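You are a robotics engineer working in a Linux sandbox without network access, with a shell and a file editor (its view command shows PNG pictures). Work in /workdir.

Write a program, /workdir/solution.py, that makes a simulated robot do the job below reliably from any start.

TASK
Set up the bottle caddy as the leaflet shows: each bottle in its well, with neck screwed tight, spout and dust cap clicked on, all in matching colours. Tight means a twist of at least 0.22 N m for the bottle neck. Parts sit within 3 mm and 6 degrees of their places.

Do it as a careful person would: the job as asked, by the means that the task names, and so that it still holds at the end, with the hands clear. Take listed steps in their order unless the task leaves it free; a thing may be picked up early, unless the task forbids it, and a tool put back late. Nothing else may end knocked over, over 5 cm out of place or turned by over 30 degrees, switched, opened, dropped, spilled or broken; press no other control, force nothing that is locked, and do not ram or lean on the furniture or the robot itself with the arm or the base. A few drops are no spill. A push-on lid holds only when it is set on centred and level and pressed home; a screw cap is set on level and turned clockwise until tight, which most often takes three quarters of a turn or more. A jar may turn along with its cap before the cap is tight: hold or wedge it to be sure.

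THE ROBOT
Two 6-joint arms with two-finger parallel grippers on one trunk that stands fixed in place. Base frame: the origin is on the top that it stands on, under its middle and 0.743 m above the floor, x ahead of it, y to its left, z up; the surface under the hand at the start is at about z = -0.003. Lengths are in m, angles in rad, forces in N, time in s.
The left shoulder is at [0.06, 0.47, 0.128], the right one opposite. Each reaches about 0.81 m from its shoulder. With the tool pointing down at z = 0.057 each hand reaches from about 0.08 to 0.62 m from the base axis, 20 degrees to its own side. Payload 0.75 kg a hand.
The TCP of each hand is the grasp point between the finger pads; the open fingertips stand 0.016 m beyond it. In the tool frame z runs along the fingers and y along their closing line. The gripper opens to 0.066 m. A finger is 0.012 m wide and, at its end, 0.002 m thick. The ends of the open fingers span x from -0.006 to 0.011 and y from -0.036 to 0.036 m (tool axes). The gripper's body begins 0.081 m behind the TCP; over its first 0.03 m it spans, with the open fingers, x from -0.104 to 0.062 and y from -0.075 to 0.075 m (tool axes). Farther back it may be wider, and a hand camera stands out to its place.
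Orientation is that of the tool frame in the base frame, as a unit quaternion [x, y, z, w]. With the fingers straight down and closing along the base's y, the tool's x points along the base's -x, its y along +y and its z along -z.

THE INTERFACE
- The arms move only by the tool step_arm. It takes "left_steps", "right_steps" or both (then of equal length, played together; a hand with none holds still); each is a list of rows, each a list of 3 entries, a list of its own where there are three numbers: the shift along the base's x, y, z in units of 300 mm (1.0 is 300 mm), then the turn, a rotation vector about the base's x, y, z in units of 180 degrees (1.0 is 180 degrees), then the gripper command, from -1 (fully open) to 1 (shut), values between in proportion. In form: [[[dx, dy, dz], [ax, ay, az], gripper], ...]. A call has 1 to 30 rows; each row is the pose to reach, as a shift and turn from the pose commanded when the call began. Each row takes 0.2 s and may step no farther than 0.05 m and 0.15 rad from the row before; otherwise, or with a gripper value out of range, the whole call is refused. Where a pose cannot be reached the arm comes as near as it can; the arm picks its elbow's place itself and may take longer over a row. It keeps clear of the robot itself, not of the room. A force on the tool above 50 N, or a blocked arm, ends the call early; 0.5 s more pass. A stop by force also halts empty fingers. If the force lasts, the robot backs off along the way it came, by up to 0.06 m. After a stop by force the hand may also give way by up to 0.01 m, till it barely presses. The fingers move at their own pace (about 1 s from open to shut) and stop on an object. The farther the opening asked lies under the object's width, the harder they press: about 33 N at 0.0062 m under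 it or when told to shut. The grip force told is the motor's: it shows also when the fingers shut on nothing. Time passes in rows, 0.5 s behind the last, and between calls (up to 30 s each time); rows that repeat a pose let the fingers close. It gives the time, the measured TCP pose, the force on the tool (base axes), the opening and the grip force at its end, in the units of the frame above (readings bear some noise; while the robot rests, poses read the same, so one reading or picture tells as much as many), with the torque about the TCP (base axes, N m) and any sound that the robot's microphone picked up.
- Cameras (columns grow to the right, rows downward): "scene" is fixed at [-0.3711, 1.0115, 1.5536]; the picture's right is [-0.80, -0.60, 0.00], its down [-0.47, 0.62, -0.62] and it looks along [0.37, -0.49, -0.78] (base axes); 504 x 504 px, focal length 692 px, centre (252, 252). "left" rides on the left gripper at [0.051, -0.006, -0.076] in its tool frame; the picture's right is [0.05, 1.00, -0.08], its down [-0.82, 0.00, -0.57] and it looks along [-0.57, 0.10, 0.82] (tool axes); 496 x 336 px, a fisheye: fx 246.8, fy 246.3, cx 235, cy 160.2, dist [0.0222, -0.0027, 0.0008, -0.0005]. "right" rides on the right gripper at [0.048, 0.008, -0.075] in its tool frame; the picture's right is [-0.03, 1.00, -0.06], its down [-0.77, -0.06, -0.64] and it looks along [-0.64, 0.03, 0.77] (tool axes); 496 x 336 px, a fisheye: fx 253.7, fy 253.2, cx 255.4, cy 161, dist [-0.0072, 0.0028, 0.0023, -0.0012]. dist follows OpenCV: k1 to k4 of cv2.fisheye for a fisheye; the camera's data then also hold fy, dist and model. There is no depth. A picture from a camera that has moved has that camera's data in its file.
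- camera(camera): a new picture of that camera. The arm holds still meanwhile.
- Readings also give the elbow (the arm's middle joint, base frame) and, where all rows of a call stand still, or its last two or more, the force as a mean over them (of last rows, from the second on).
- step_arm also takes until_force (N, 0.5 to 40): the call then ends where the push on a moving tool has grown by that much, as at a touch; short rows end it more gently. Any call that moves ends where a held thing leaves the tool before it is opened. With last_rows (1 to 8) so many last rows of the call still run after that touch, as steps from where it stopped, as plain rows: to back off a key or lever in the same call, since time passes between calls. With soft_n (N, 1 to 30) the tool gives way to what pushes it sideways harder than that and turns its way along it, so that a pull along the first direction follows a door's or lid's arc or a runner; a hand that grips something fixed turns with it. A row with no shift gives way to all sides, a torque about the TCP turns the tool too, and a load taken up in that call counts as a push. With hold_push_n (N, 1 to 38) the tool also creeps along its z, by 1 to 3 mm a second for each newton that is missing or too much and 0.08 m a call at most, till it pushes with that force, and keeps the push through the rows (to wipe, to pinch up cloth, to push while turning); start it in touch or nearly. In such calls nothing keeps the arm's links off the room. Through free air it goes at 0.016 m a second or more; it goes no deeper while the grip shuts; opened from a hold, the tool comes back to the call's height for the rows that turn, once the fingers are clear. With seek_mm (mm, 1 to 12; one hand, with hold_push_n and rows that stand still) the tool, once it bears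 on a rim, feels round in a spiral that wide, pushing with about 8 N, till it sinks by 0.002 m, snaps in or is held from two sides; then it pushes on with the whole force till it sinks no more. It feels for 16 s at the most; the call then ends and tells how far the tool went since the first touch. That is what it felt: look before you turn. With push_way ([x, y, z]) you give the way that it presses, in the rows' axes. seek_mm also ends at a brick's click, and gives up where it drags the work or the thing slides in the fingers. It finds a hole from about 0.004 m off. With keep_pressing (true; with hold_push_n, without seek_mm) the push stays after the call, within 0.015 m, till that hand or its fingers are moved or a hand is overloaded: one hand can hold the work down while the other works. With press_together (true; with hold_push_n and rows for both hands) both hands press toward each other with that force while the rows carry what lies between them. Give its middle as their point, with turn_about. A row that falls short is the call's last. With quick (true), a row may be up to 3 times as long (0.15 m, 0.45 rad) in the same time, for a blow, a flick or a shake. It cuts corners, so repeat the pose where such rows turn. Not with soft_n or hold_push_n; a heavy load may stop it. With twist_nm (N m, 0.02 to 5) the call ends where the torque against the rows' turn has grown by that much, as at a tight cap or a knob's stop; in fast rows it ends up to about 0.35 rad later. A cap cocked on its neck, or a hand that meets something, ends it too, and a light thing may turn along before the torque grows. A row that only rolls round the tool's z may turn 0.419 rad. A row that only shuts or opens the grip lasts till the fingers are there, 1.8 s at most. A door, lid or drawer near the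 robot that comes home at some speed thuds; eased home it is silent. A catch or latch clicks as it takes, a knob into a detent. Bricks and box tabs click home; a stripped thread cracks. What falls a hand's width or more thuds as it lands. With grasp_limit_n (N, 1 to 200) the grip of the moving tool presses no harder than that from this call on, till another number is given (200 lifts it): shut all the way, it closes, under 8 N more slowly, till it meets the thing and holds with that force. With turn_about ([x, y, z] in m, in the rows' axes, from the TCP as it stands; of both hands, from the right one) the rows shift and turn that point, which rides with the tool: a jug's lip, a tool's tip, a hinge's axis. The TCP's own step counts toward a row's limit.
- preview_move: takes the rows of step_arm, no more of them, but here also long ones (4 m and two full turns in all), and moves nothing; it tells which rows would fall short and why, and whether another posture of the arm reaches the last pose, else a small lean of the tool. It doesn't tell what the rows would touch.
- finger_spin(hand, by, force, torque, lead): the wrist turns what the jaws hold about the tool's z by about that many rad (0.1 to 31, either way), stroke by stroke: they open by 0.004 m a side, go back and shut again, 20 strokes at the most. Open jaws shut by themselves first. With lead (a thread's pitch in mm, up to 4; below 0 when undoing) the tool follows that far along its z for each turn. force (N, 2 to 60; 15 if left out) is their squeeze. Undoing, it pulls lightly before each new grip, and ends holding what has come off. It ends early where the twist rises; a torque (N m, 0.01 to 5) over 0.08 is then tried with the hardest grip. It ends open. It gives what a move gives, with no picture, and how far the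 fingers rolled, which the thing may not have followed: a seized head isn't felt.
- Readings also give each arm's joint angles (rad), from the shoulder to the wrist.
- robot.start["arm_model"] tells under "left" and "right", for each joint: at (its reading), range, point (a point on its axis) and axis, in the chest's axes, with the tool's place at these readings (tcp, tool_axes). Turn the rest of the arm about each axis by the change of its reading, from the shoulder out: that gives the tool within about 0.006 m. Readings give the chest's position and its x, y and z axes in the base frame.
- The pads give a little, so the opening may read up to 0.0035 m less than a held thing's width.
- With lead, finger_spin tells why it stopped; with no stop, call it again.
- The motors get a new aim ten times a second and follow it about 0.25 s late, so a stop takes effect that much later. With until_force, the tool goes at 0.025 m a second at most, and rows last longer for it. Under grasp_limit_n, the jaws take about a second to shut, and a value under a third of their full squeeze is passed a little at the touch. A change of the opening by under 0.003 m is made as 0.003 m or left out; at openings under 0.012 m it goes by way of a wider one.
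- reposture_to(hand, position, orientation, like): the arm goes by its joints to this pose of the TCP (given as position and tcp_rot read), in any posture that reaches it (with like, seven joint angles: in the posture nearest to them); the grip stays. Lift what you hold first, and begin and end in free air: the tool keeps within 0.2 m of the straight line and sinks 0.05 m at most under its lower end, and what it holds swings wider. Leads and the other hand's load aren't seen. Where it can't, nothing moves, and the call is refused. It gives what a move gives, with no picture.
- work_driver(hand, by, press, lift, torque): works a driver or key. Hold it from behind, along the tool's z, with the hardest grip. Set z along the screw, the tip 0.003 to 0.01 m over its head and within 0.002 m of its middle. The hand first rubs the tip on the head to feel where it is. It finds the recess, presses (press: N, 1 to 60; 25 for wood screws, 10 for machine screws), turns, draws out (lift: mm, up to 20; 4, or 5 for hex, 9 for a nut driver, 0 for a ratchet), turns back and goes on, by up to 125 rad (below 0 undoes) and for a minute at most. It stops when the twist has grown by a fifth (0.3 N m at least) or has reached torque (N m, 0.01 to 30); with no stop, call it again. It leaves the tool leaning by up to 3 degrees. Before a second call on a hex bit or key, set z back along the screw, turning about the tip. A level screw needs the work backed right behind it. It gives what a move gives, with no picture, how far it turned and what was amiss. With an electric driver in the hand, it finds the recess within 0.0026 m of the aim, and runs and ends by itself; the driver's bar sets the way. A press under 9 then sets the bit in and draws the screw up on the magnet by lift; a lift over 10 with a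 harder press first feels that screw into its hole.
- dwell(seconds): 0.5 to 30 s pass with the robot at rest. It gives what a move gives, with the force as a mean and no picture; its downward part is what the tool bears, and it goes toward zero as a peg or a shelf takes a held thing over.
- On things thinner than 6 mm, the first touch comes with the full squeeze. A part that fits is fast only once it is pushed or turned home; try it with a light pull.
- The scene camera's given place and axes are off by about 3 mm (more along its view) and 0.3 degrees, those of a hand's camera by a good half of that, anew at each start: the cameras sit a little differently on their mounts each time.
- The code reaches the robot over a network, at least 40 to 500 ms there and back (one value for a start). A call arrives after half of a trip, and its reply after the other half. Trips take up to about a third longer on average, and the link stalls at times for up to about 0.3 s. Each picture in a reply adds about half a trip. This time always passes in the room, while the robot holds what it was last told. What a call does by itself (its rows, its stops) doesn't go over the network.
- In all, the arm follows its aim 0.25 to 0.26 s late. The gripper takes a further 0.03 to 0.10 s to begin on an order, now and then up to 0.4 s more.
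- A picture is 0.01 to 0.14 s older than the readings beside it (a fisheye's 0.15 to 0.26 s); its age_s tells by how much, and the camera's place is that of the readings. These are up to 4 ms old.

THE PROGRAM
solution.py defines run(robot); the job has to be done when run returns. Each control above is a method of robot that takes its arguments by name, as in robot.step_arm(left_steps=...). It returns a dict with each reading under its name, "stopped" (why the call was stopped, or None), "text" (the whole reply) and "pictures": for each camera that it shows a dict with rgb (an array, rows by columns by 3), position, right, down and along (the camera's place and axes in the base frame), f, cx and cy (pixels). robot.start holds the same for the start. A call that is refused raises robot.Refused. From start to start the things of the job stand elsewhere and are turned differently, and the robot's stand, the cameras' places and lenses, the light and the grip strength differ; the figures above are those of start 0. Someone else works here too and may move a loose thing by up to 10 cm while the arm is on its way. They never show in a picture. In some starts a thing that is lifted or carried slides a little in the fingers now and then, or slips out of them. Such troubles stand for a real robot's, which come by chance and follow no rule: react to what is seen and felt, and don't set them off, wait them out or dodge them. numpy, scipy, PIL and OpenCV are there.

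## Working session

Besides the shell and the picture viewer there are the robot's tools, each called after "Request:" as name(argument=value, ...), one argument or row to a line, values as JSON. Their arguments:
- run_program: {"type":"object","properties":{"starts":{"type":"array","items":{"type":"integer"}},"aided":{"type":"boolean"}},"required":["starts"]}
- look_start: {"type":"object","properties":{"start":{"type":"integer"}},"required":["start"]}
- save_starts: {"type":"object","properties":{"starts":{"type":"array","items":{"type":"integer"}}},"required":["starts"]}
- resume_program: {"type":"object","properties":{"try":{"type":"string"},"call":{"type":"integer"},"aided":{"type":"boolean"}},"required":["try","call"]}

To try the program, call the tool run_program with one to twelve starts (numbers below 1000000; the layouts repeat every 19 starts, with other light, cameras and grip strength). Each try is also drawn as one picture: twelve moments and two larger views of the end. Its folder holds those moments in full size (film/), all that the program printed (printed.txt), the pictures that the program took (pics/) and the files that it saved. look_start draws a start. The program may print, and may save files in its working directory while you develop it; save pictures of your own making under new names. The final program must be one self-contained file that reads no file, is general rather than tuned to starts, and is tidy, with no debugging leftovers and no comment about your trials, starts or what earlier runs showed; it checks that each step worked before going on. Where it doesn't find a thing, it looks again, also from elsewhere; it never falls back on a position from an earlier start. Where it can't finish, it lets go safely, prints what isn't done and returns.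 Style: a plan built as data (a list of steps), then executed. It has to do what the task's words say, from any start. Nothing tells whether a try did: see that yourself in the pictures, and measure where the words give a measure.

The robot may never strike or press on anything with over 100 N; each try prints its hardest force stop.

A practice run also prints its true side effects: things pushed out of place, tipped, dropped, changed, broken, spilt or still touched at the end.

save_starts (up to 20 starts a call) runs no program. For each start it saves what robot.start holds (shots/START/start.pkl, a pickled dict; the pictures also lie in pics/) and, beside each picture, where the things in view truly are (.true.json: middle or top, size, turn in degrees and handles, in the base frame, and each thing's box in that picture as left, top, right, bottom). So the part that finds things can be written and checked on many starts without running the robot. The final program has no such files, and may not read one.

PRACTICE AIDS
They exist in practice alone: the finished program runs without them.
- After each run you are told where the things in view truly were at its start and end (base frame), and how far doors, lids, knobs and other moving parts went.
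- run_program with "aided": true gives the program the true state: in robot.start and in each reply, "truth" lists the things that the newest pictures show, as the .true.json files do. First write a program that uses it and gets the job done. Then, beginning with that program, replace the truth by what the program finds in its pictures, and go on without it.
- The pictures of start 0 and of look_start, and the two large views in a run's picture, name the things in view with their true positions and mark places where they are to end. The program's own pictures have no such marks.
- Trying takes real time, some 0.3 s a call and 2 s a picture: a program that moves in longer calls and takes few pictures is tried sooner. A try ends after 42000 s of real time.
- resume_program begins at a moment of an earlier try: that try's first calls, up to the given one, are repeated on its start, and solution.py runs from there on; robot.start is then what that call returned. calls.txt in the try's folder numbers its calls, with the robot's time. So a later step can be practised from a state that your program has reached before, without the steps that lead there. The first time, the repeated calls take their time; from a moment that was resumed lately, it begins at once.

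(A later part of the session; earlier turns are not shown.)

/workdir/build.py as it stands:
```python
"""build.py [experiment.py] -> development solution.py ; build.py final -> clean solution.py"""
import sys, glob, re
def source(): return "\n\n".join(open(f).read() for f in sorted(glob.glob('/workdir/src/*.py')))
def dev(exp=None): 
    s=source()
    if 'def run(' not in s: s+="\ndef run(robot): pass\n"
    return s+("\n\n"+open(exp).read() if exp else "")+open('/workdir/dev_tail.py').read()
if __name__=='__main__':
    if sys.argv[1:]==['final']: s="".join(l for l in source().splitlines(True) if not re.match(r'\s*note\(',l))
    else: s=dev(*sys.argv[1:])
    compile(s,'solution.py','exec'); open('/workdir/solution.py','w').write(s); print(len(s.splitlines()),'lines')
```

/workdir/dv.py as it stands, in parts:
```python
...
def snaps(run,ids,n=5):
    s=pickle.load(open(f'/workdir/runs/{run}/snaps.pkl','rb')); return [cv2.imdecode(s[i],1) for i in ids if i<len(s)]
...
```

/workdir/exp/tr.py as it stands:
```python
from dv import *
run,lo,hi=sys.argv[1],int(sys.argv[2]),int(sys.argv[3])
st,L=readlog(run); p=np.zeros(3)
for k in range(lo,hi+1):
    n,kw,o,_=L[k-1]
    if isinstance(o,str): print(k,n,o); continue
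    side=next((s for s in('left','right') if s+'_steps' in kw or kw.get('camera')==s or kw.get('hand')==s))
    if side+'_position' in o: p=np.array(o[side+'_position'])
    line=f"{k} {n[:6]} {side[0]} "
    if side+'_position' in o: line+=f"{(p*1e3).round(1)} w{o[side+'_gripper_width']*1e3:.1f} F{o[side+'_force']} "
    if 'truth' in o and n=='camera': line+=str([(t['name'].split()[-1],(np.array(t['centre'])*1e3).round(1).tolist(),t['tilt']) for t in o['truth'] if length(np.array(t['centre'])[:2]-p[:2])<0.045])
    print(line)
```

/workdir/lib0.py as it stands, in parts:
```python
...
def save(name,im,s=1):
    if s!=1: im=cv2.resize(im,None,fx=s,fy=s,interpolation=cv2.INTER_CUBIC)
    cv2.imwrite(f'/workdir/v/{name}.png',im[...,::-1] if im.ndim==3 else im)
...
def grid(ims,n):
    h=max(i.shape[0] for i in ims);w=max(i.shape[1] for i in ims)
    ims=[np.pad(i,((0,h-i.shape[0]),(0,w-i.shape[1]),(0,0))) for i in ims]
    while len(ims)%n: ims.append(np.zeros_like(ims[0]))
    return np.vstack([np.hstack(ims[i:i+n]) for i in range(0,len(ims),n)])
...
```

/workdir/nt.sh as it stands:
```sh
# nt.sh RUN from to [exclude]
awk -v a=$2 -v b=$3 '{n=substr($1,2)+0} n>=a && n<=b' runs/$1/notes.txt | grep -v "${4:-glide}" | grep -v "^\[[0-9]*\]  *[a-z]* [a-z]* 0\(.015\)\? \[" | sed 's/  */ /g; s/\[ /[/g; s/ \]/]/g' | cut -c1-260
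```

```bash
cd /workdir && sh nt.sh 035_start58 168 202 | cut -c1-200; sh nt.sh 035_start58 853 900 NOTHING | cut -c1-200; cat src/20_arm.py
```

```text
[169] settle 2 [-0.2 -0.8 1.7]
[170] hold orange bottle 0.66 [0.2 -0. -0.4] [-0. -0.1 0.1] #26
[170] refit walnut caddy 1 0.27 [-0.4 0. -0.1] [0. 0. 0.1] #27
[172] hold orange bottle 0.59 [0.8 -0.1 1.] [0. 2.2 0.3] #28
[172] refit walnut caddy 1 0.21 [0.1 -0. 0.] [0. 0. -0.] #29
[176] settle 2 [0. 0.3 -0.1]
[177] lower 12.84 [0.2 1.3 13.3] [-0.8 1.2 -0.2]
[178] lower 8.841 [0.5 0.2 11.7] [1.5 -1.3 2.3]
[179] lower 4.841 [-0.6 -1.1 8.2] [1.9 -1.2 3.3]
[180] lower 0.8406 [-0.6 -1.1 4.4] [0.9 -1.7 4.1]
[181] lower -3.159 [-0.2 -0.9 -0.1] [-0.4 -0.9 3.]
[182] slid? 0.3726 0.1753 0.5983
[182] hold orange bottle 0.37 [2.1 -0. 0.6] [0.1 4.9 0.1] #30
[183] in 9.841 [0. 4.4 8.8] 4.54 ([('bottle', [311, 44, 72], 1)], array([305.4, 48.3, 72.1]))
[184] lower 5.681 [-0.5 -0.9 9.2] [0.5 -1.9 3.6]
[185] lower 1.681 [-0.6 -0.9 4.7] [1.2 -2. 3.7]
[186] lower -2.319 [-0.3 -1. 4.2] [-0.5 2.4 11.5]
[187] eased -1.519 [-0.2 -1. 4.2] [-1.5 2.6 5.3]
[188] slid? 0.1161 0.08382 0.5385
[188] swung? 0.1161 0.1295 0.5385
[188] hold orange bottle 0.12 [0.5 -0.1 -0.3] [-0. 0.4 0.] #31
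[189] in -3 [0.6 4.1 0.4] 4.119 ([('bottle', [311, 44, 64], 0)], array([305.6, 48.1, 63.7]))
[191] released 0.3625 -0.81 [-3.2 3.8 -0.6]
[193] pushed? 0.1578 0.1565
[193] caddy 0.16 [0.3 -0. -0.] -5.912
[194] seated 0.69 [-0.5 0.6 -1.] 3.65 #33 ([('bottle', [311, 45, 64], 0)], array([305.6, 48.1, 63.7]))
[194] SETBACK insert orange bottle the orange bottle is not seen on its seat 
[201] relocate orange bottle [0.79, 0.78] [0.3056 0.0481 0.0637] [0.3054 0.0477 0.064] [0.0062 0.0017 1.] ['#34', '#35', '#36']
[201] caddy 0.78 [0.7 -0.3 -0.] -5.667
[201] below 0.77 [-0.1 -0. -0.3] #37
[202] seated 0.81 [-0.3 0.1 0.2] 0.4963 #38 ([('bottle', [311, 45, 64], 0)], array([305.4, 47.7, 64.]))
[202] STEP insert red bottle checkpoint 202
[202] choice red bottle [0.3, inf] left 0
[853] seated 0.72 [0. -0.9 0.8] 1.052 #201 ([('bottle', [302, -28, 64], 0), ('neck', [302, -28, 124], 0), ('spout', [302, -28, 160], 0)], array([295.9, -25.3, 161.4]))
[853] STEP click red spout checkpoint 853
[853] STEP insert yellow spout checkpoint 853
[853] choice yellow spout [inf, 15.8, inf, 14.1] right -90
[855] glide 35 [0.3 -0.2 -0.6] [0.7 0.6 1.6 -2.7 -2.7 1.5]
[857] glide 7 [0.7 0.3 0.7] [-0.3 -2.2 0.1 -0.2 -3.6 5.1]
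[858] refit yellow spout 1 0.66 [3.4 -0.3 0.3] [0.6 -0.2 -10.1] #202
[859] glide 7 [0.1 -0.3 0.6] [0.9 -2.5 1.3 -3.2 -0.8 -2.5]
[860] refit yellow spout 2 0.65 [0. 0.1 0.7] [0.7 -0.2 -0.4] #203
[862] SETBACK insert yellow spout the right hand has met something 
[863] glide 19 [-0.9 -0.8 0.2] [-2. -2.4 2. 1.5 2.4 -0.6]
[865] glide 15 [0.5 -0.1 1.1] [1.3 0.4 -4.3 -2.9 2.5 3.8]
[867] glide 16 [0. -0.7 0.1] [-1.6 -1.3 1.7 1.1 0. -3.1]
[868] relocate yellow spout [0.63, 0.0] [0.3749 -0.3359 0.0194] [0.3748 -0.3363 0.0219] [0.3177 0.9477 -0.0298] ['#204', '#205', '#206']
[868] STEP insert yellow spout checkpoint 868
[868] choice yellow spout [inf, 9.0, inf, 12.0] right 60
[870] glide 33 [0.2 0.1 -1.8] [-0.8 4.4 0.4 1.2 -1.1 -1.3]
[872] glide 7 [0.4 -0.5 1.1] [-0.6 -0.9 -1.8 -2.3 3.3 1.1]
[873] refit yellow spout 1 0.64 [-0.4 1. 1.6] [1.9 -0.6 -0.3] #207
[874] glide 6 [-0.2 0.5 -0.4] [2.1 1.9 -0.6 -1.1 0.4 4.6]
[875] refit yellow spout 2 0.71 [0.3 1. 1.] [1.4 -0.4 0.9] #208
[876] glide 4 [-0.2 2.1 2.1] [5.3 -6.3 -0.2 0.6 -0.1 -1.6]
[879] settle 2 [0. -1.6 -2.1]
[880] refit yellow spout 2 0.74 [-0.2 -0.7 -0.6] [-0. 0. -0.2] #209
[881] glide 2 [0.5 1.9 2.6] [6.7 -14.1 7.8 -5.7 -12.8 -8.8]
[884] SETBACK insert yellow spout the right hand has met something 
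[886] glide 25 [-0.3 -0.4 -0.2] [0.7 0.1 0.4 -2.7 1.9 -1.4]
[887] glide 17 [2.5 -1.4 -2.1] [-1.6 11.2 -8. -1.6 -0.8 5.6]
[889] glide 9 [2.7 -1.8 -1.3] [2.8 10.9 -7.3 -8.8 -1.6 1.1]
[891] glide 12 [1.1 0. -0.8] [1.1 0.3 1.6 0.7 -6.5 -4.1]
[893] glide 22 [2.9 1.2 -0.7] [8. -0.7 3.8 -0.8 1.2 6.8]
[895] glide 9 [2.1 0.2 -0.2] [7.4 0.8 -1.1 -3.3 -0.8 3.8]
[897] glide 7 [1.1 0. 0.1] [1.8 -0.3 0.4 1.7 -1.8 4.9]
[899] glide 14 [0. -2.5 2.8] [-6.2 6.7 -18.5 7.2 7.7 -6.5]
# ---------------------------------------------------------------- arms

UPPER_ARM, FOREARM, HAND = np.array([0.05955, 0.0, 0.3]), 0.3, 0.19974
FULL_OPENING = 0.066
BRUSH, TOUCH = 7.0, 11.0  # N: upward forces that the joints' friction seldom and never explains
LEVEL_FIRST = np.array([1, 1, 0.45])  # how much a miss along x, y and z counts
JOINT_PLAY = np.array([2.7, 10.8, 6.0, 2.0, 2.4, 3.3]) * 1e-3  # how far friction lets a joint trail its aim
JOINT_DROOP = np.array([0.0, 2.6, 2.1, 17.0, 13.0, 0.0]) * 1e-3  # rad for each N m of the arm's own weight
JOINT_LOW = np.array([-2.6, -1.7, 0.38, -2.95, 0.2, -2.98])
JOINT_HIGH = np.array([2.6, 1.19, 3.0, 2.95, 2.16, 2.98])

# The arm's bulk as spheres (x, y, z, radius), in the frames of its links; a finger's from its inner face.
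UPPER_BULK = np.array([[0, 0, 170, 35], [0, 0, 230, 35], [10, 0, 290, 45], [60, 0, 300, 52]]) * MM
FORE_BULK = np.array([[0, 0, z, 40] for z in (60, 110, 160, 210, 255)]) * MM
HAND_BULK = np.array([[x, y, -93, 18] for x in (-10, 10) for y in (-60, -30, 0, 30, 60)] + [
    [-14, 0, -115, 36], [-92, 0, -115, 34], [-58, 0, -125, 28], [52, 0, -86, 23], [35, 0, -112, 22],
    [0, 0, -150, 38], [0, 0, -195, 42]]) * MM
FINGER_BULK = np.array([[x, 1 + 0.23 * up, 16 - up, 1.2 + 0.21 * up] for up in (1.5, 5, 10, 17, 27, 40, 57, 76)
                        for x in (-1 - 0.22 * up, 8 + 0.13 * up)] + [[x, 37, -63, 15] for x in (-10, 14)]) * MM


def hand_bulk(opening):
    finger = FINGER_BULK + [0, opening / 2, 0, 0]
    return np.vstack([HAND_BULK, finger, finger * [1, -1, 1, 1]])


class Link:
    """The connection to the robot, with its newest readings."""

    def __init__(self, robot):
        self.robot, self.reading = robot, robot.start
        self.workpiece, self.clicked = None, set()  # the part that is worked on, and those that were heard to snap home

    def __call__(self, control, **arguments):
        try:
            reply = getattr(self.robot, control)(**arguments)
        except self.robot.Refused as refusal:
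            raise Setback(f"{control} was refused: {refusal}") from refusal
        if "left_position" in reply:
            self.reading = reply
        if "snap" in reply["text"] and self.workpiece and self.workpiece.kind in ("spout", "cap"):
            self.clicked.add(self.workpiece)
        return reply

    @property
    def snapped(self):
        return self.workpiece in self.clicked


class Arm:
    """One arm. Joint angles and poses are the true ones: the readings plus the calibrated offsets."""

    def __init__(self, link, side):
        self.link, self.side, self.sign = link, side, 1 if side == "left" else -1
        self.shoulder = np.add(link.reading["chest position"], link.reading["arm_model"][side]["point"][1]).round(3)
        self.offset, self.footing = np.zeros(6), np.zeros(3)  # errors of the joint readings and the shoulder's place
        self.opening, self.shunned = FULL_OPENING, []  # shunned are the tool poses at which something went wrong
        self.load = self.hold = self.match = None  # the part in the hand, its pose in the tool frame and that pose's score
        self.span = 0.0  # how wide it was when it was taken
        self.told_mount = inverse(self.read_pose()) @ camera_pose(link.reading["pictures"][side])
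        self.mount, self.balance = self.told_mount, np.ones(3, np.float32)
        self.meant = self.aim = self.joints  # where the arm is to be, and what the motors were told for that
        self.lead, self.trim = np.zeros((2, 6))  # what the aim holds against friction, and against errors seen

    def start_anew(self):
        """Commands the arm to stay where it is, so that the motors' aim is known exactly from here on."""
        self.meant, self.lead, self.trim = self.joints, np.zeros(6), np.zeros(6)
        self.aim = self.aim_for(self.meant)
        told = shift(-self.footing) @ self.tool(self.aim)
        with suppress(Setback):
            self.link("reposture_to", hand=self.side, position=told[:3, 3].tolist(), like=self.read("joint angles").tolist(),
                      orientation=Rotation.from_matrix(told[:3, :3]).as_quat().tolist())

    def read(self, name):
        return np.array(self.link.reading[f"{self.side}_{name}"])

    def read_pose(self):
        return pose(Rotation.from_quat(self.read("tcp_rot")).as_matrix(), self.read("position"))

    def read_joints(self):
        told = np.delete(self.read("joint angles"), 2) * [-self.sign, 1, 1, -self.sign, 1, -self.sign]
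        solved = self.joints_for(shift(self.footing) @ self.read_pose())
        return (told + solved) / 2 if np.abs(told - solved).max() < 0.02 else told

    @property
    def joints(self):
        return self.read_joints() + self.offset

    @property
    def pose(self):
        return self.tool(self.joints)

    @property
    def width(self):
        return float(self.read("gripper_width"))

    @property
    def holds_on(self):
        return self.load is not None and self.width > 4 * MM

    @property
    def has_slipped(self):
        """Whether the fingers have lost their load, or hold it only by a narrower place than at first."""
        return self.load is not None and (self.width < self.span - 5 * MM or not self.holds_on)

    @property
    def support(self):
        return self.read("force")[2]

    @property
    def twist(self):
        """The torque against a clockwise turn of the tool, in N m."""
        return -self.read("moment") @ self.read_pose()[:3, 2]

    def links(self, q):
        """Poses of the upper arm, forearm, wrist and tool."""
        upper = shift(self.shoulder + self.footing) @ turn(Z, q[..., 0]) @ turn(Y, q[..., 1])
        fore = upper @ shift(UPPER_ARM) @ turn(Y, q[..., 2])
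        wrist = fore @ shift(Z * FOREARM) @ turn(Z, q[..., 3]) @ turn(Y, q[..., 4])
        return upper, fore, wrist, wrist @ turn(Z, q[..., 5]) @ shift(Z * HAND)

    def tool(self, q):
        return self.links(q)[3]

    def bulk(self, q, opening, *loads):
        """Middles and radii of the spheres that fill the arm, the hand and what it holds."""
        upper, fore, _, tool = self.links(q)
        parts = [(upper, UPPER_BULK), (fore, FORE_BULK), (tool, np.vstack([hand_bulk(opening), *loads]))]
        return (np.concatenate([carry(link, spheres[:, :3]) for link, spheres in parts], -2),
                np.concatenate([spheres[:, 3] for _, spheres in parts]))

    def joints_for(self, tool):
        """Elbow-up joint angles; out of reach the elbow is straight, which lies beyond its limit."""
        wrist = tool[..., :3, 3] - HAND * tool[..., :3, 2] - self.shoulder - self.footing
        span, upper = length(wrist), length(UPPER_ARM)
        waist = np.arctan2(wrist[..., 1], wrist[..., 0])
        slope = np.arctan2(length(wrist[..., :2]), wrist[..., 2])
        rise = np.arccos(np.clip((upper ** 2 + span ** 2 - FOREARM ** 2) / (2 * upper * span), -1, 1))
        fore = slope + np.arccos(np.clip((FOREARM ** 2 + span ** 2 - upper ** 2) / (2 * FOREARM * span), -1, 1))
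        lean = slope - rise - np.arctan2(UPPER_ARM[0], UPPER_ARM[2])
        m = turn(Y, -fore) @ turn(Z, -waist) @ tool
        return np.stack([waist, lean, fore - lean, np.arctan2(m[..., 1, 2], m[..., 0, 2]),
                         np.arccos(np.clip(m[..., 2, 2], -1, 1)), np.arctan2(m[..., 2, 1], -m[..., 2, 0])], -1)

    def within_reach(self, tool):
        """The pose, drawn toward the shoulder as far as the arm's length demands."""
        wrist = tool[..., :3, 3] - HAND * tool[..., :3, 2] - self.shoulder - self.footing
        return shift(unit(wrist) * (0.6005 - length(wrist)).clip(None, 0)[..., None]) @ tool

    def leeway(self, q):
        """How far, in rad, the joints are from their limits, the wrist from the waist and the hand from the forearm."""
        out = FOREARM * np.sin(q[..., 1] + q[..., 2]) + UPPER_ARM[2] * np.sin(q[..., 1]) + UPPER_ARM[0] * np.cos(q[..., 1])
        fold = np.arccos(-0.73 * np.sin(q[..., 4]) * np.cos(q[..., 5]) - 0.68 * np.cos(q[..., 4]))
        return np.min([(q - JOINT_LOW).min(-1), (JOINT_HIGH - q).min(-1), 4 * (out - 0.1), fold - 0.55], 0)

    def route(self, start, goal, room, margin=15 * MM):
        """A path of joint angles to the goal on which room(q) keeps the margin, or as much as its ends have."""
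        ends, rng = np.array([start, goal]), np.random.default_rng(0)
        cramped, lever = room(ends) - 2 * MM, np.array([0.5, 0.5, 0.4, 0.2, 0.2, 0.1])

        def passable(a, b):
            way = np.linspace(a, b, 3 + int(length((b - a) * lever) / 0.02))
            wanted = (cramped + 0.15 * (length((way[:, None] - ends) * lever) - 0.02).clip(0)).min(1)
            return (room(way) > np.minimum(margin, wanted)).all()

        if passable(*ends):
            return ends[1:]
        lifted = [self.joints_for(shift(Z * lift) @ self.tool(ends)) for lift in (0.04, 0.08, 0.13, 0.2)]
        random = np.linspace(*ends, 240) + rng.normal([0, -0.15, -0.1, 0, 0, 0], 0.25, (240, 6)) * rng.uniform(0.4, 2, (240, 1))
        nodes = np.vstack([*lifted, random])
        nodes = np.vstack([ends, nodes[(self.leeway(nodes) > 0) & (room(nodes) > 1.5 * margin)]])
        cost, checked = length((nodes[:, None] - nodes) * lever) + 0.05, set()
        for _ in range(900):
            before = dijkstra(cost, indices=1, return_predecessors=True)[1]
            way = [0]
            while way[-1] not in (1, -9999):
                way.append(before[way[-1]])
            if way[-1] != 1:
                break
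            for a, b in set(zip(way, way[1:])) - checked:
                if not passable(nodes[a], nodes[b]):
                    cost[a, b] = cost[b, a] = 0
                    cost[[a, b]] *= 1.01
                    break
                checked.add((a, b))
            else:
                return nodes[way[1:]]
        raise Setback(f"the {self.side} arm has no free way")

    def jacobian(self, q, tip):
        """How a point of the tool frame shifts and turns with each joint."""
        return np.hstack(gap(self.tool(q + np.eye(6) * 1e-6) @ shift(tip), self.tool(q) @ shift(tip))).T / 1e-6

    def aim_for(self, q):
        """The aim that holds the arm's weight at these joint angles."""
        upper, fore, _, tool = self.links(q[..., None, :] + np.eye(7, 6) * 1e-6)
        energy = 7.8 * upper[..., 2, :] @ [0.02, 0, 0.2, 1] + 7.4 * fore[..., 2, :] @ [0, 0, 0.17, 1]
        energy += 7.8 * tool[..., 2, :] @ [0, 0, -0.13, 1]
        return q - self.offset + self.trim + JOINT_DROOP * (energy[..., :6] - energy[..., 6:]) / 1e-6

    def send(self, aims, **options):
        """Runs the motors through these aims, one row each."""
        for first in range(0, len(aims), 25):
            batch = np.array(aims[first:first + 25])
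            moves, spins = gap(self.tool(batch), self.tool(self.aim))
            grip = float(np.clip(1 - 2 * self.opening / FULL_OPENING, -1, 1))
            rows = [[(m / 0.3).tolist(), (s / np.pi).tolist(), grip] for m, s in zip(moves, spins)]
            reply = self.link("step_arm", **{f"{self.side}_steps": rows}, **options)
            self.aim = batch[-1]
            if reply["stopped"] or "out of reach" in reply["text"]:
                self.start_anew()
                raise Setback(f"the {self.side} arm did not get there: {reply['stopped'] or 'out of reach'}")

    def check_free(self):
        if self.support > TOUCH + 2:
            self.start_anew()
            raise Setback(f"the {self.side} hand has met something")

    def glide(self, path, pace=1.0, free=True, **options):
        """Follows a path of joint angles, easing in and out, with each aim ahead by the joint's play."""
        path = np.vstack([self.meant, path])
        path = np.vstack([np.linspace(a, b, 2 + int(np.abs(b - a).max() / 0.05))[:-1]
                          for a, b in zip(path, path[1:])] + [path[-1]])
        tools = self.tool(path)
        moves, spins = gap(tools[1:], tools[:-1])
        rows = np.max([length(moves) / 0.036, length(spins) / 0.115, np.abs(np.diff(path, axis=0)).max(1) / 0.18], 0)
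        way = np.append(0, np.cumsum(rows + 1e-9))
        for count in itertools.count(2):
            k = np.arange(count)
            speed = np.minimum(pace, np.minimum(0.35 * (k + 1), 0.04 * 2.2 ** np.minimum(k[::-1], 9)))
            if speed.sum() >= way[-1]:
                break
        marks = np.append(0, np.cumsum(speed)) / speed.sum() * way[-1]
        stops = np.stack([np.interp(marks, way, column) for column in path.T], 1)
        aims = self.aim_for(stops[1:])
        for aim, step in zip(aims, np.diff(stops, axis=0)):
            self.lead = np.clip(self.lead + 4 * step, -JOINT_PLAY, JOINT_PLAY)
            aim += self.lead
        self.meant = path[-1]
        self.send([*aims, aims[-1]], **options)
        if free:
            self.check_free()
            self.trim += 0.4 * (self.meant - self.joints)
        note("        glide", count, (gap(self.pose, tools[-1])[0] / MM).round(1), ((self.joints - path[-1]) * 1e3).round(1))

    def line(self, goal, pace=0.5, free=True):
        """Takes the tool straight to a pose; free tells that it will touch nothing."""
        path = self.joints_for(between(self.tool(self.meant), self.within_reach(goal), 9))
        if self.leeway(path[1:]).min() < min(-0.1, self.leeway(path[0])) or np.abs(np.diff(path, axis=0)).max() > 0.5:
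            raise Setback(f"the {self.side} arm cannot go straight to a pose")
        self.glide(path[1:], pace, free)

    def mend(self, miss, tip):
        """Moves a point of the tool frame by about this much, with the joints that have least play."""
        ease = np.array([0.4, 0.2, 0.4, 1, 1, 0])
        rates = self.jacobian(self.joints, tip)[:3] * ease * LEVEL_FIRST[:, None]
        wanted = 0.8 * miss.clip(-2.5 * MM, 2.5 * MM) * LEVEL_FIRST
        step = ease * (rates.T @ np.linalg.solve(rates @ rates.T + 1e-3 * np.eye(3), wanted))
        self.trim += step
        self.send([self.aim + step])

    def settle(self, goal, tip=np.zeros(3)):
        """Goes to a nearby pose, then works off what is left at the tip."""
        goal = self.within_reach(goal)
        self.line(goal, 0.3)
        for _ in range(3):
            miss = carry(goal, tip) - carry(self.pose, tip)
            if length(miss * LEVEL_FIRST) < 0.9 * MM:
                break
            self.mend(miss, tip)
            self.check_free()
        note("        settle", _, ((carry(goal, tip) - carry(self.pose, tip)) / MM).round(1))

    def lower(self, goal, guided=np.inf):
        """Lowers the tool in short steps to a pose, or till it rests lightly on something.

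        Down to the height over that pose from which the load is guided, its drift to the side is worked off.
        """
        asked, above = (self.tool(self.meant) - goal)[2, 3], (self.pose - goal)[2, 3]
        while above > MM and not self.link.snapped and self.support < TOUCH:
            for _ in range(2 if above > guided and self.support < BRUSH else 0):
                drift = ((self.pose - goal) @ self.hold)[:3, 3] * [1, 1, 0]
                if length(drift) > 1.2 * MM:
                    self.mend(-drift, self.hold[:3, 3])
                    note("      drift", (drift / MM).round(1), (((self.pose - goal) @ self.hold)[:3, 3] / MM).round(1))
            asked -= np.clip(above, 2 * MM, 4 * MM)
            self.line(shift(Z * asked) @ goal, 0.15, free=False)
            above = (self.pose - goal)[2, 3]
            note("      lower", asked / MM, ((self.pose - goal)[:3, 3] / MM).round(1), self.read("force"))
            if above - asked > (2.5 * MM if self.support > BRUSH else 8 * MM):
                break
        for eased in asked + np.array([0.8, 1.8, 3, 5]) * MM:
            if self.support > BRUSH:
                self.line(shift(Z * eased) @ goal, 0.15, free=False)
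                note("      eased", eased / MM, ((self.pose - goal)[:3, 3] / MM).round(1), self.read("force"))

    def push_till_snap(self):
        """Bears down harder and harder, keeping the tool over the same spot, and then eases off."""
        start = self.tool(self.meant)
        for _ in range(25):
            sunk = (start - self.pose)[2, 3]
            if self.link.snapped or sunk > 14 * MM or length(self.read("force")) > 43:
                break
            self.send([self.aim + self.joints_for(shift(-Z * (sunk + 3.5 * MM)) @ start) - self.joints])
            note("      push", ((self.pose - start)[:3, 3] / MM).round(1), self.read("force"))
        self.send(np.linspace(self.aim, self.aim_for(self.joints), 4))
        self.meant, self.lead = self.joints, np.zeros(6)

    def grip(self, opening, **options):
        """Moves the fingers, with the joints at ease."""
        self.opening, lead, self.lead = opening, self.lead, np.zeros(6)
        self.send([self.aim - lead] * (6 if opening else 10), **options)
```

```bash
cd /workdir && sh nt.sh 035_start58 899 1030 | cut -c1-200 | head -50; cat > exp/t1.py <<'E'
from dv import *
save('a', grid(snaps('035_start58',[26,27,31,32,33,202,203,207,208,209]),5))
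E
./py exp/t1.py; ./py exp/tr.py 035_start58 858 864 | cut -c1-220; ./py exp/tr.py 035_start58 875 885 | cut -c1-220
```

```text
[953] None
[953] caddy [0.2966 -0.0197 -0.0026] [-0.0323 -0.1098 -6.7509] 0.9327 0.6158
[959] relocate yellow spout [0.68, 0.0] [0.3745 -0.3349 0.0239] [0.3746 -0.3362 0.0225] [0.3248 0.9458 0.0029] ['#210', '#211', '#212']
[959] STEP insert yellow spout checkpoint 959
[959] choice yellow spout [inf, 13.4, inf, 11.7] right -135
[963] refit yellow spout 1 0.71 [-1.9 -5.6 -1.9] [0.9 -0.3 -1.7] #213
[965] refit yellow spout 2 0.73 [-1.3 -3.6 1.7] [0.4 -0.2 1.3] #214
[967] settle 1 [-0.3 -0.1 0.5]
[968] refit yellow spout 2 0.75 [0.4 0.6 0.] [-0. -0. -2.5] #215
[969] lower 0.4867 [1.2 1.2 0.7] [3.9 -0.1 -0.3]
[970] took yellow spout 21.5 22.03 12.3 1.048 [3.5 -0.6 -0.7]
[972] slid? 0.3423 0.3625 0.58
[972] hold yellow spout 0.34 [-0.1 -0.1 -0.2] [-0. 0.3 -0.] #216
[972] choice yellow spout [inf, 7.7, 24.7, 36.0] right -135
[976] slid? 0.5502 0.8288 0.522
[976] hold yellow spout 0.83 [-5.5 -0.1 7.3] [-0. 5. -0.] #217
[978] lower 13 [-0.3 -1.5 13.4] [-2.2 -4. 1.8]
[979] lower 9 [-0.1 -0.9 9.3] [0.1 -0.6 2.6]
[980] lower 5 [-0.5 -1.2 4.8] [-0.3 -1.1 1.2]
[981] lower 1 [-1.2 -0.6 4.2] [0.8 -2.2 9.4]
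[982] eased 1.8 [-1.2 -0.6 4.2] [0.9 0.4 5.]
[984] released 0.7676 0.3315 [-1.9 -3.3 1.1]
[986] refit yellow spout 1 0.7 [-4.1 -1.4 -2.5] [0. -2. 0.8] #218
[986] choice yellow spout [389.0, 2.4] right 45
[991] refit yellow spout 1 0.77 [3.8 0.2 3.3] [-0. 2.5 -0.6] #219
[993] settle 1 [0.2 -0.4 -0.7]
[994] refit yellow spout 2 0.77 [-0.1 0.4 0.1] [0.1 0.7 -0.2] #220
[998] settle 2 [-0.9 0.2 1.]
[999] refit yellow spout 2 0.77 [-0.5 -0. 0.3] [0. 0.2 0.2] #221
[1000] lower 1.031 [-0.2 0.5 1.7] [-0.5 1.3 2.6]
[1001] lower -0.9692 [-0.8 0.3 -1.7] [0. 0.5 2.2]
[1002] took yellow spout 21.5 22.03 12.0 0.9304 [0.2 0.7 0.2]
[1004] hold yellow spout 0.59 [0.1 -0.1 0.3] [-0.2 -0.7 -0.2] #222
[1007] caddy 0.65 [-0.6 -0.8 0.] -6.867
[1009] slid? 0.4275 0.4286 0.5857
[1009] hold yellow spout 0.43 [0.4 0.1 -0.6] [-0.1 -0.2 -0.1] #223
[1009] refit yellow bottle 1 0.67 [1.3 -0.3 0.7] [-0. 0. -0.7] #224
[1011] slid? 0.4981 0.5054 0.5271
[1011] hold yellow spout 0.5 [0.2 0. -0.2] [0.1 0.2 0.1] #225
[1011] refit yellow bottle 1 0.67 [0. 0.2 0.1] [-0. 0. 0.] #226
[1013] slid? 0.4443 0.4517 0.4981
[1013] hold yellow spout 0.44 [-0. -0. 0.] [-0. -0.1 -0.] #227
[1013] refit yellow bottle 1 0.69 [0.2 -0.4 0.2] [0. -0. -0.3] #228
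[1015] settle 1 [0.1 -0.3 -0.3]
[1016] lower 12.8 [-0.3 0.1 12.3] [1. 0.6 2.9]
[1017] lower 8.801 [-0.1 -0. 8.2] [1.2 0.8 4.1]
[1018] lower 4.801 [-0.9 -0.4 4.7] [0.5 -0.5 3.7]
[1019] lower 0.8006 [0.3 0.8 4.5] [2.1 0.4 7.8]
[1020] eased 1.601 [-0.3 0.6 4.2] [0.1 0.7 3.5]
[1021] slid? 0.5014 0.5334 0.4483
858 camera r []
859 step_a r [ 380.3 -336.3   52.4] w37.0 F[1.1, 1.2, 3.0] 
860 camera r [('spout', [379.0, -338.0, 21.0], 90)]
861 step_a r [ 379.9 -337.5   36.2] w37.6 F[-1.5, -0.1, 21.0] 
862 repost r [ 379.8 -337.4   36.6] w37.2 F[0.6, 0.5, 4.0] 
863 step_a r [ 345.3 -338.4  198.4] w65.9 F[6.7, 3.0, 2.1] 
864 camera r [('spout', [379.0, -338.0, 21.0], 90)]
875 camera r []
876 step_a r [ 379.6 -337.7   37.9] w37.0 F[5.8, 5.8, 1.1] 
877 step_a r [ 379.7 -337.7   37.9] w37.2 F[4.6, 6.1, 4.5] 
878 step_a r [ 379.6 -337.8   37.9] w37.2 F[3.9, 6.6, 5.7] 
879 step_a r [ 379.9 -338.2   38. ] w37.2 F[4.6, 7.3, 7.5] 
880 camera r [('spout', [379.0, -338.0, 21.0], 90)]
881 step_a r [ 380.1 -338.8   37.8] w37.2 F[4.8, 7.8, 8.9] 
882 step_a r [ 380.1 -338.8   37.8] w37.2 F[2.3, 6.1, 10.8] 
883 step_a r [ 380.1 -338.9   37.7] w37.2 F[3.1, 8.6, 13.9] 
884 repost r [ 380.1 -338.7   38. ] w37.0 F[-0.7, -0.2, 1.9] 
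885 step_a r [ 364.8 -403.7  278.4] w37.0 F[1.4, 1.0, -3.5] 
```

View /workdir/v/a.png

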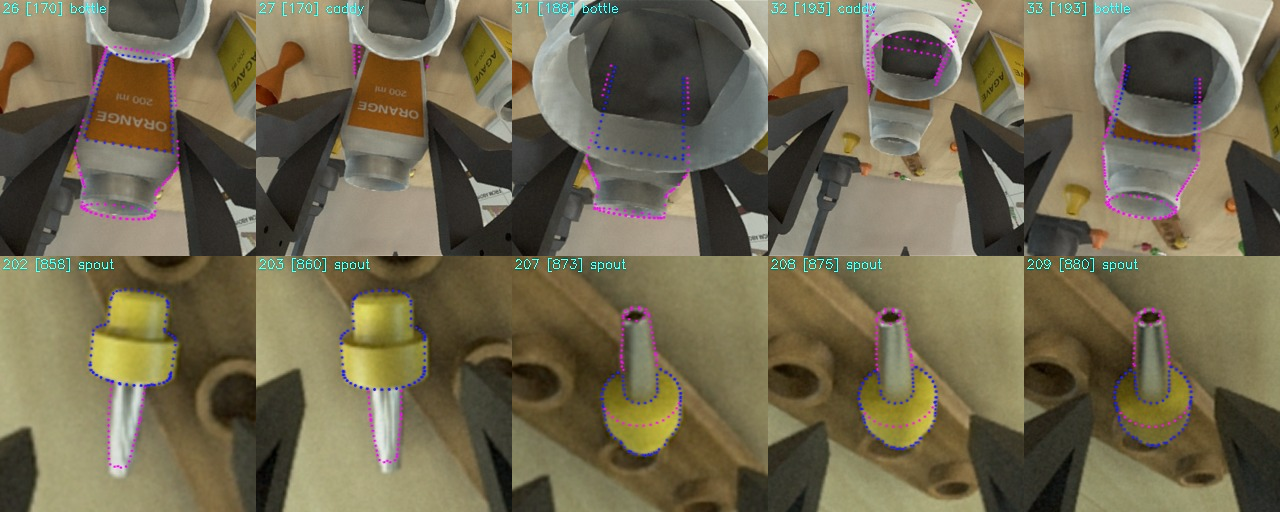

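```bash
cd /workdir && cat src/45_sight.py src/55_parts.py
```

```text
# ---------------------------------------------------------------- fitting shapes to pictures

# Hue and its leeway in degrees, and the saturations between which a colour begins to count.
TINTS = {"green": (108, 30, 0.15, 0.5), "orange": (27, 11, 0.35, 0.85), "red": (-5, 14, 0.25, 0.65),
         "yellow": (47, 11, 0.35, 0.85), "copper": (14, 16, 0.35, 0.75), "walnut": (18, 14, 0.1, 0.35),
         "beech": (26, 9, 0.2, 0.6), "white": (0, 999, 0.4, 0.05)}
Edges = namedtuple("Edges", "view points pixels normals coloured")


def likeness(rgb, colour):
    """From 0 to 1, how much these white-balanced pixels look like the colour."""
    hue, leeway, pale, vivid = TINTS[colour]
    hsv = cv2.cvtColor(rgb.astype(np.float32).reshape(1, -1, 3), cv2.COLOR_RGB2HSV).reshape(rgb.shape)
    off = np.abs((hsv[..., 0] - hue + 180) % 360 - 180) / leeway
    return np.exp(-off ** 3) * ((hsv[..., 1] - pale) / (vivid - pale)).clip(0, 1) * ((hsv[..., 2] - 15) / 30).clip(0, 1)


def hiders(thing, others):
    """Those of the others that can hide the thing. A cap is not hidden by the spout that sticks in it."""
    return [other for other in others if thing.kind != "cap" or other.colour != thing.colour]


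def outline(thing, view, others):
    """The edges of the thing that the view should show. Normals point away from the coloured side."""
    shape, eye = thing.shape, thing.local(view.eye)
    lines = shape.edges(eye)
    crease = np.arange(len(lines))[::-1] < shape.creases
    seen = entry(shape.planes, eye, unit(lines[:, :3] - eye), -0.4 * MM).min(0) > length(lines[:, :3] - eye)
    points, ways, crease = lines[seen, :3], lines[seen, 3:], crease[seen]
    aside = unit(np.cross(points - eye, ways)) * MM

    def beside(offset):
        """0 for nothing, 1 for a plain and 2 for a coloured piece, so many mm to the side of each point."""
        hit = entry(shape.planes, eye, unit(points + offset * aside - eye))
        return np.isfinite(hit.min(0)) * (1 + shape.coloured[hit.argmin(0)])

    behind, ahead = beside(-0.45), beside(0.45)
    aside[ahead > behind] *= -1
    coloured = (behind == 2) != (ahead == 2)
    keep = np.where(coloured, beside(-2.5 * length(eye) / view.focal[0] / MM) == 2, (behind != ahead) | crease)
    keep[keep] = view.sees(thing.world(points[keep]), hiders(thing, others))
    cells = np.column_stack([unit(points - eye) * length(eye - Z * shape.height / 2) // (0.6 * shape.step), coloured, crease])
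    keep = np.flatnonzero(keep)[np.unique(cells[keep], axis=0, return_index=True)[1]]  # lines behind each other count once
    for other in (other for other in others if other.colour == thing.colour and other.shape.coloured.any()):
        coloured &= np.isinf(other.entry(view.eye, unit(thing.world(points) - view.eye), MM)[other.shape.coloured]).all(0)
    pixels, along, out = [view.project(thing.world((points + step)[keep])) for step in (0, ways * 1e-4, aside)]
    normals = unit(along - pixels)[:, ::-1] * [1, -1]
    normals *= np.sign(dot(normals, out - pixels))[:, None]
    return Edges(view, points[keep], pixels, normals, coloured[keep])


def feel(edges, colour, reach):
    """How many pixels along each normal the picture's edge lies, and from 0 to 1 how distinct it is."""
    steps = np.arange(-int(2 * reach) - 4, int(2 * reach) + 5) / 2
    line = edges.pixels[:, None] + steps[:, None] * edges.normals[:, None]
    along = edges.normals[:, None, ::-1] * [0.7, -0.7]
    strip = edges.view.colours(np.array([line - along, line + along])).mean(0)
    change = length(strip[:, 5:-1] + strip[:, 4:-2] - strip[:, 2:-4] - strip[:, 1:-5]) / (strip.mean((1, 2))[:, None] + 30)
    like = likeness(strip, colour)
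    strength = np.where(edges.coloured[:, None], 2.6 * np.sqrt(change * (like[:, :-6] - like[:, 6:]).clip(0)), 1.6 * change)
    peak = (change[:, 1:-1] >= change[:, :-2]) & (change[:, 1:-1] > change[:, 2:])
    strength = strength[:, 1:-1] * peak
    rows, best = np.arange(len(strip)), (strength * (1 - 0.6 * (steps[4:-4] / reach) ** 2)).argmax(1)
    before, at, after = [change[rows, best + k] for k in range(3)]
    fine = ((after - before) / (4 * at - 2 * before - 2 * after + 1e-9)).clip(-0.5, 0.5)
    return steps[4 + best] + fine / 2, strength[rows, best].clip(0, 1)


def fit(thing, views, others, spread, reaches=(8, 4, 2, 1), axes=np.eye(3)):
    """Moves the thing till its edges meet those in the pictures, looking so many mm far in each round.

    spread is how sure its pose is: mm along and degrees about the axes, then percent of its size.
    Returns the moved thing and the share of its outline that the pictures confirm.
    """
    pivot, x, score = pose(axes, thing.centre), np.zeros(7), 0.0
    spread, hung = np.multiply(spread, [MM] * 3 + [DEG] * 3 + [0.01]) + 1e-7, inverse(pivot) @ thing.pose

    def moved(x):
        return Thing(thing.kind, thing.colour, nudged(pivot, x[:6]) @ hung, thing.size * (1 + x[6]), thing.shape)

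    def misses(x):
        guess = moved(x)
        return np.concatenate([(dot(e.view.project(guess.world(e.points)) - e.pixels, e.normals) - offset)
                               for e, offset, _ in felt])[:, None]

    for reach in reaches:
        outlines = [e for e in (outline(moved(x), view, others) for view in views) if len(e.points) > 4]
        if not outlines:
            return thing, 0.0
        spans = [max(2.0, reach * MM * e.view.focal[0] / length(thing.centre - e.view.eye)) for e in outlines]
        felt = [(e, *feel(e, thing.colour, span)) for e, span in zip(outlines, spans)]
        strength = np.concatenate([s for _, _, s in felt])
        x = solve(misses, x, spread, np.mean(spans) * np.array([1.0, 0.45]), 0.6 * np.mean(spans) / (strength[:, None] + 1e-3))
    coloured = np.concatenate([e.coloured for e in outlines]) + 0.3
    return moved(x), (coloured * strength / (1 + (misses(x)[:, 0] / 1.1) ** 4)).sum() / (coloured.sum() + 8)


def best_of(matches):
    return max(matches, key=lambda match: match[1])


def leading(matches, count):
    return [thing for thing, _ in sorted(matches, key=lambda match: -match[1])[:count]]
# ---------------------------------------------------------------- finding the parts

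# How each kind of part can rest on a top: the angle of its axis from the vertical. The first is the usual one.
RESTS = {"bottle": (0, 90, 180), "jigger": (0, 88, 180), "neck": (0, 112, 90, 180), "spout": (90, 107, 71, 0), "cap": (91.5, 0, 180)}
PARTS = [(kind, colour) for kind in RESTS for colour in (["copper"] if kind == "jigger" else COLOURS)]
FOUND, PLAIN, SURE = 0.3, 0.38, 0.58  # the least scores of a thing that is there, that is in plain view, that is no other thing

# How sure a pose is, as fit takes it: of a thing just sighted, of a known one, and between the pads (in tool axes).
FLAT = [10, 10, 2, 0.5, 0.5, 30, 0]
STANDING, LYING, IN_CADDY = [5, 5, 3, 0.12, 0.12, 6, 0], [6, 6, 3, 2, 2, 15, 0], [4, 4, 2, 0.1, 0.1, 2, 0]
IN_HAND, SLID, SWUNG = [1.5, 0.4, 1.5, 0.6, 4, 0.6, 0], [3, 0.4, 3, 0.6, 2, 0.6, 0], [6, 0.4, 6, 0.6, 12, 0.6, 0]
RELEASED, SET_ON = [2, 9, 2, 4, 2, 2, 0], [4, 4, 5, 2, 2, 3, 0]


def nearest(views, point, others, count):
    """The views that show the point from nearest by."""
    return sorted((v for v in views if v.sees(point[None], others)[0]), key=lambda v: length(v.eye - point))[:count]


def resting(part, tilt, yaw, spot):
    """The part as it rests on a top, with its middle above the spot."""
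    part = part.at(turn(Z, yaw) @ turn(Y, tilt * DEG))
    low = np.append(part.centre[:2], part.bottom)
    return part.at(shift(spot - low) @ part.pose)


def coloured_middle(part):
    heights = part.shape.pieces[part.shape.coloured][..., 2]
    return Z * (heights.min() + heights.max()) / 2


def flipped(part):
    """The part end for end, with its coloured pieces where they were."""
    return part.at(part.pose @ shift(2 * coloured_middle(part) * part.size) @ turn(Y, np.pi))


def patches(view, colour):
    """The ray to the middle and the solid angle of each patch of a colour in the picture."""
    if colour not in view.patches:
        like = likeness(cv2.GaussianBlur(view.rgb, (0, 0), 0.8) * view.arm.balance, colour) * view.clear_mask()
        found = []
        for level in (0.42, 0.56, 0.7):
            mask = cv2.morphologyEx((like > level).astype(np.uint8), cv2.MORPH_OPEN, np.ones((3, 3)))
            _, _, stats, middles = cv2.connectedComponentsWithStats(cv2.morphologyEx(mask, cv2.MORPH_CLOSE, np.ones((7, 7))))
            found.append(np.column_stack([middles, stats[:, 4] / view.focal.prod()])[1:])
        view.patches[colour] = np.vstack(found)
    return view.rays(view.patches[colour][:, :2]), view.patches[colour][:, 2]


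def sightings(part, views, others, count):
    """Level shifts that take the resting part to where most pictures show a patch of its colour and size."""
    sections = part.shape.pieces[part.shape.coloured].reshape(-1, 6)
    radii, heights = breadth(sections, COMPASS[::6]).max(1) * part.size, sections[:, 2]
    middle, area = part.world(Z * np.average(heights, weights=radii)), 2 * radii.mean() * np.ptp(heights) * part.size
    spots, sources = [], []
    for k, view in enumerate(views):
        rays, angles = patches(view, part.colour)
        distance = (middle[2] - view.eye[2]) / rays[:, 2].clip(None, -0.01)
        points, share = view.eye + rays * distance[:, None], angles * distance ** 2 / area
        good = (distance < 0.6) & (share > 0.15) & (share < 2.6) & view.sees(points, others, 0)
        spots += list((points + unit(rays * [1, 1, 0]) * 0.02 * (part.kind == "bottle") * abs(part.axis[2]))[good])
        sources += [k] * good.sum()
    spots, sources, found = np.reshape(spots, (-1, 3)), np.array(sources), []
    while len(spots) and len(found) < count:
        near = np.exp(-(length(spots[:, None] - spots) / (0.4 * part.reach + 3 * MM)) ** 2)
        near = near[sum(near[sources == k].max(0) for k in set(sources)).argmax()]
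        found.append(np.average(spots, 0, near) - middle)
        spots, sources = spots[near < 0.05], sources[near < 0.05]
    return found


def colour_share(part, views, others):
    """How much of the part's coloured surface shows its colour."""
    shares = [0.0]
    for edges in (outline(part, view, others) for view in views):
        inside = (edges.pixels - 3 * edges.normals)[edges.coloured]
        shares += list(likeness(edges.view.colours(inside), part.colour) > 0.25) if len(inside) else []
    return np.mean(shares)


def open_end(cap, views, others):
    """Above 0 where the cap's foot is its open end: that end is the wider one, and it is not evenly shaded."""
    scores = [fit(guess, views, others, LYING, (3, 2, 1))[1] for guess in (cap, flipped(cap))]
    disc, vote = np.kron([[1.5], [3.1], [4.6]], COMPASS[::2]) * MM, 2 * (scores[0] - scores[1])
    for view, (height, sign) in itertools.product(views, [(0, 1), (cap.shape.height, -1)]):
        end = cap.world(Z * height)
        if sign * unit(end - view.eye) @ cap.axis > 0.4 and length(end - view.eye) < 0.17 and view.sees(end[None], others)[0]:
            dark, light = np.percentile(view.colours(view.project(cap.world(Z * height + disc))).max(1), [12, 88])
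            vote += sign * (0.72 - dark / (light + 1e-6)) / len(views)
    note("    open end", cap, round(vote, 2))
    return vote


def lettered_end(bottle, views, others):
    """Above 0 where the lettering of the labels is on the half toward the bottle's mouth, as it should be."""
    lines = [[23.9, y, z] for z in (43, 50, 57, 65, 72) for y in range(-12, 13, 3)]
    vote = 0.15  # in doubt the bottle is as it was taken to be
    for view, face in itertools.product(views, carry(turn(Z, np.arange(4) * np.pi / 2), np.multiply(lines, MM))):
        halves = np.array([bottle.world(face), bottle.world(face * [1, 1, -1] + 2 * coloured_middle(bottle))])
        pixels = view.project(halves).reshape(2, 5, -1, 2)
        faces_eye = unit(bottle.local(view.eye) - face.mean(0)) @ unit(face.mean(0) * [1, 1, 0]) > 0.15
        if faces_eye and length(np.diff(pixels, axis=1)).min() > 1.5 and view.sees(halves.reshape(-1, 3), others).all():
            vote += length([-0.5, 1, -1, 1, -0.5] @ np.log(view.colours(pixels).mean(2) + 10)) @ [1, -1]
    note("    lettered end", bottle, round(vote, 2))
    return vote


def wrong_way_round(part, views, others, margin=0.0):
    """Whether a part that looks much alike end for end is taken for its reverse."""
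    test = {"bottle": lettered_end, "cap": open_end}.get(part.kind)
    return test is not None and test(part, views, others) < -margin


def find_held(part, view, others, match):
    """The part between the pads, and its score. If that falls short of the last match, it may have slid down or even swung."""
    held, axes, pivot = part.at(part.pose), view.tool[:3, :3], view.tool @ shift(np.array([3, 0, 10]) * MM)
    if part.kind == "cap":
        held.shape = squashed(part.shape, np.clip(1 - view.width / (CARRYING["cap"].width * MM * part.size), 0, 0.4))

    def search(guesses, spread):
        rough = [fit(held.at(guess), [view], others, spread, (6, 3, 1), axes) for guess in guesses]
        fine = [fit(guess, [view], others, spread, (3, 2, 1, 0.6), axes) for guess in leading(rough, 4)]
        return best_of((thing, share * (thing.shape.distance(thing.local(pivot[None, :3, 3]))[0] < 4 * MM)) for thing, share in fine)

    found, score = fit(held, [view], others, IN_HAND, (4, 2, 1, 0.6), axes)
    if score < max(0.85 * match, SURE):
        slid = search(shift(np.outer([0.08, 0.16, 0.24, 0.32, 0.4], -Z * part.reach)) @ part.pose, SLID)
        note("    slid?", score, slid[1], match)
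        found, score = slid if slid[1] > max(score + 0.15, 0.8 * match) else (found, score)
    if score < 0.55 * match:
        swings = pivot @ turn(Y, np.arange(-4, 5) * 6 * MM / part.reach) @ inverse(pivot)
        slides = shift(np.mgrid[-2:3, :1, -1:4].reshape(3, -1).T @ axes.T * (2 * MM + 0.1 * part.reach))
        swung = search(np.concatenate([slides, *shift(np.outer([-0.2, 0, 0.2], Z * part.reach))[:, None] @ swings]) @ part.pose, SWUNG)
        note("    swung?", score, swung[1], match)
        found, score = swung if swung[1] > max(score + 0.2, 0.7 * match) else (found, score)
    return found, score
```

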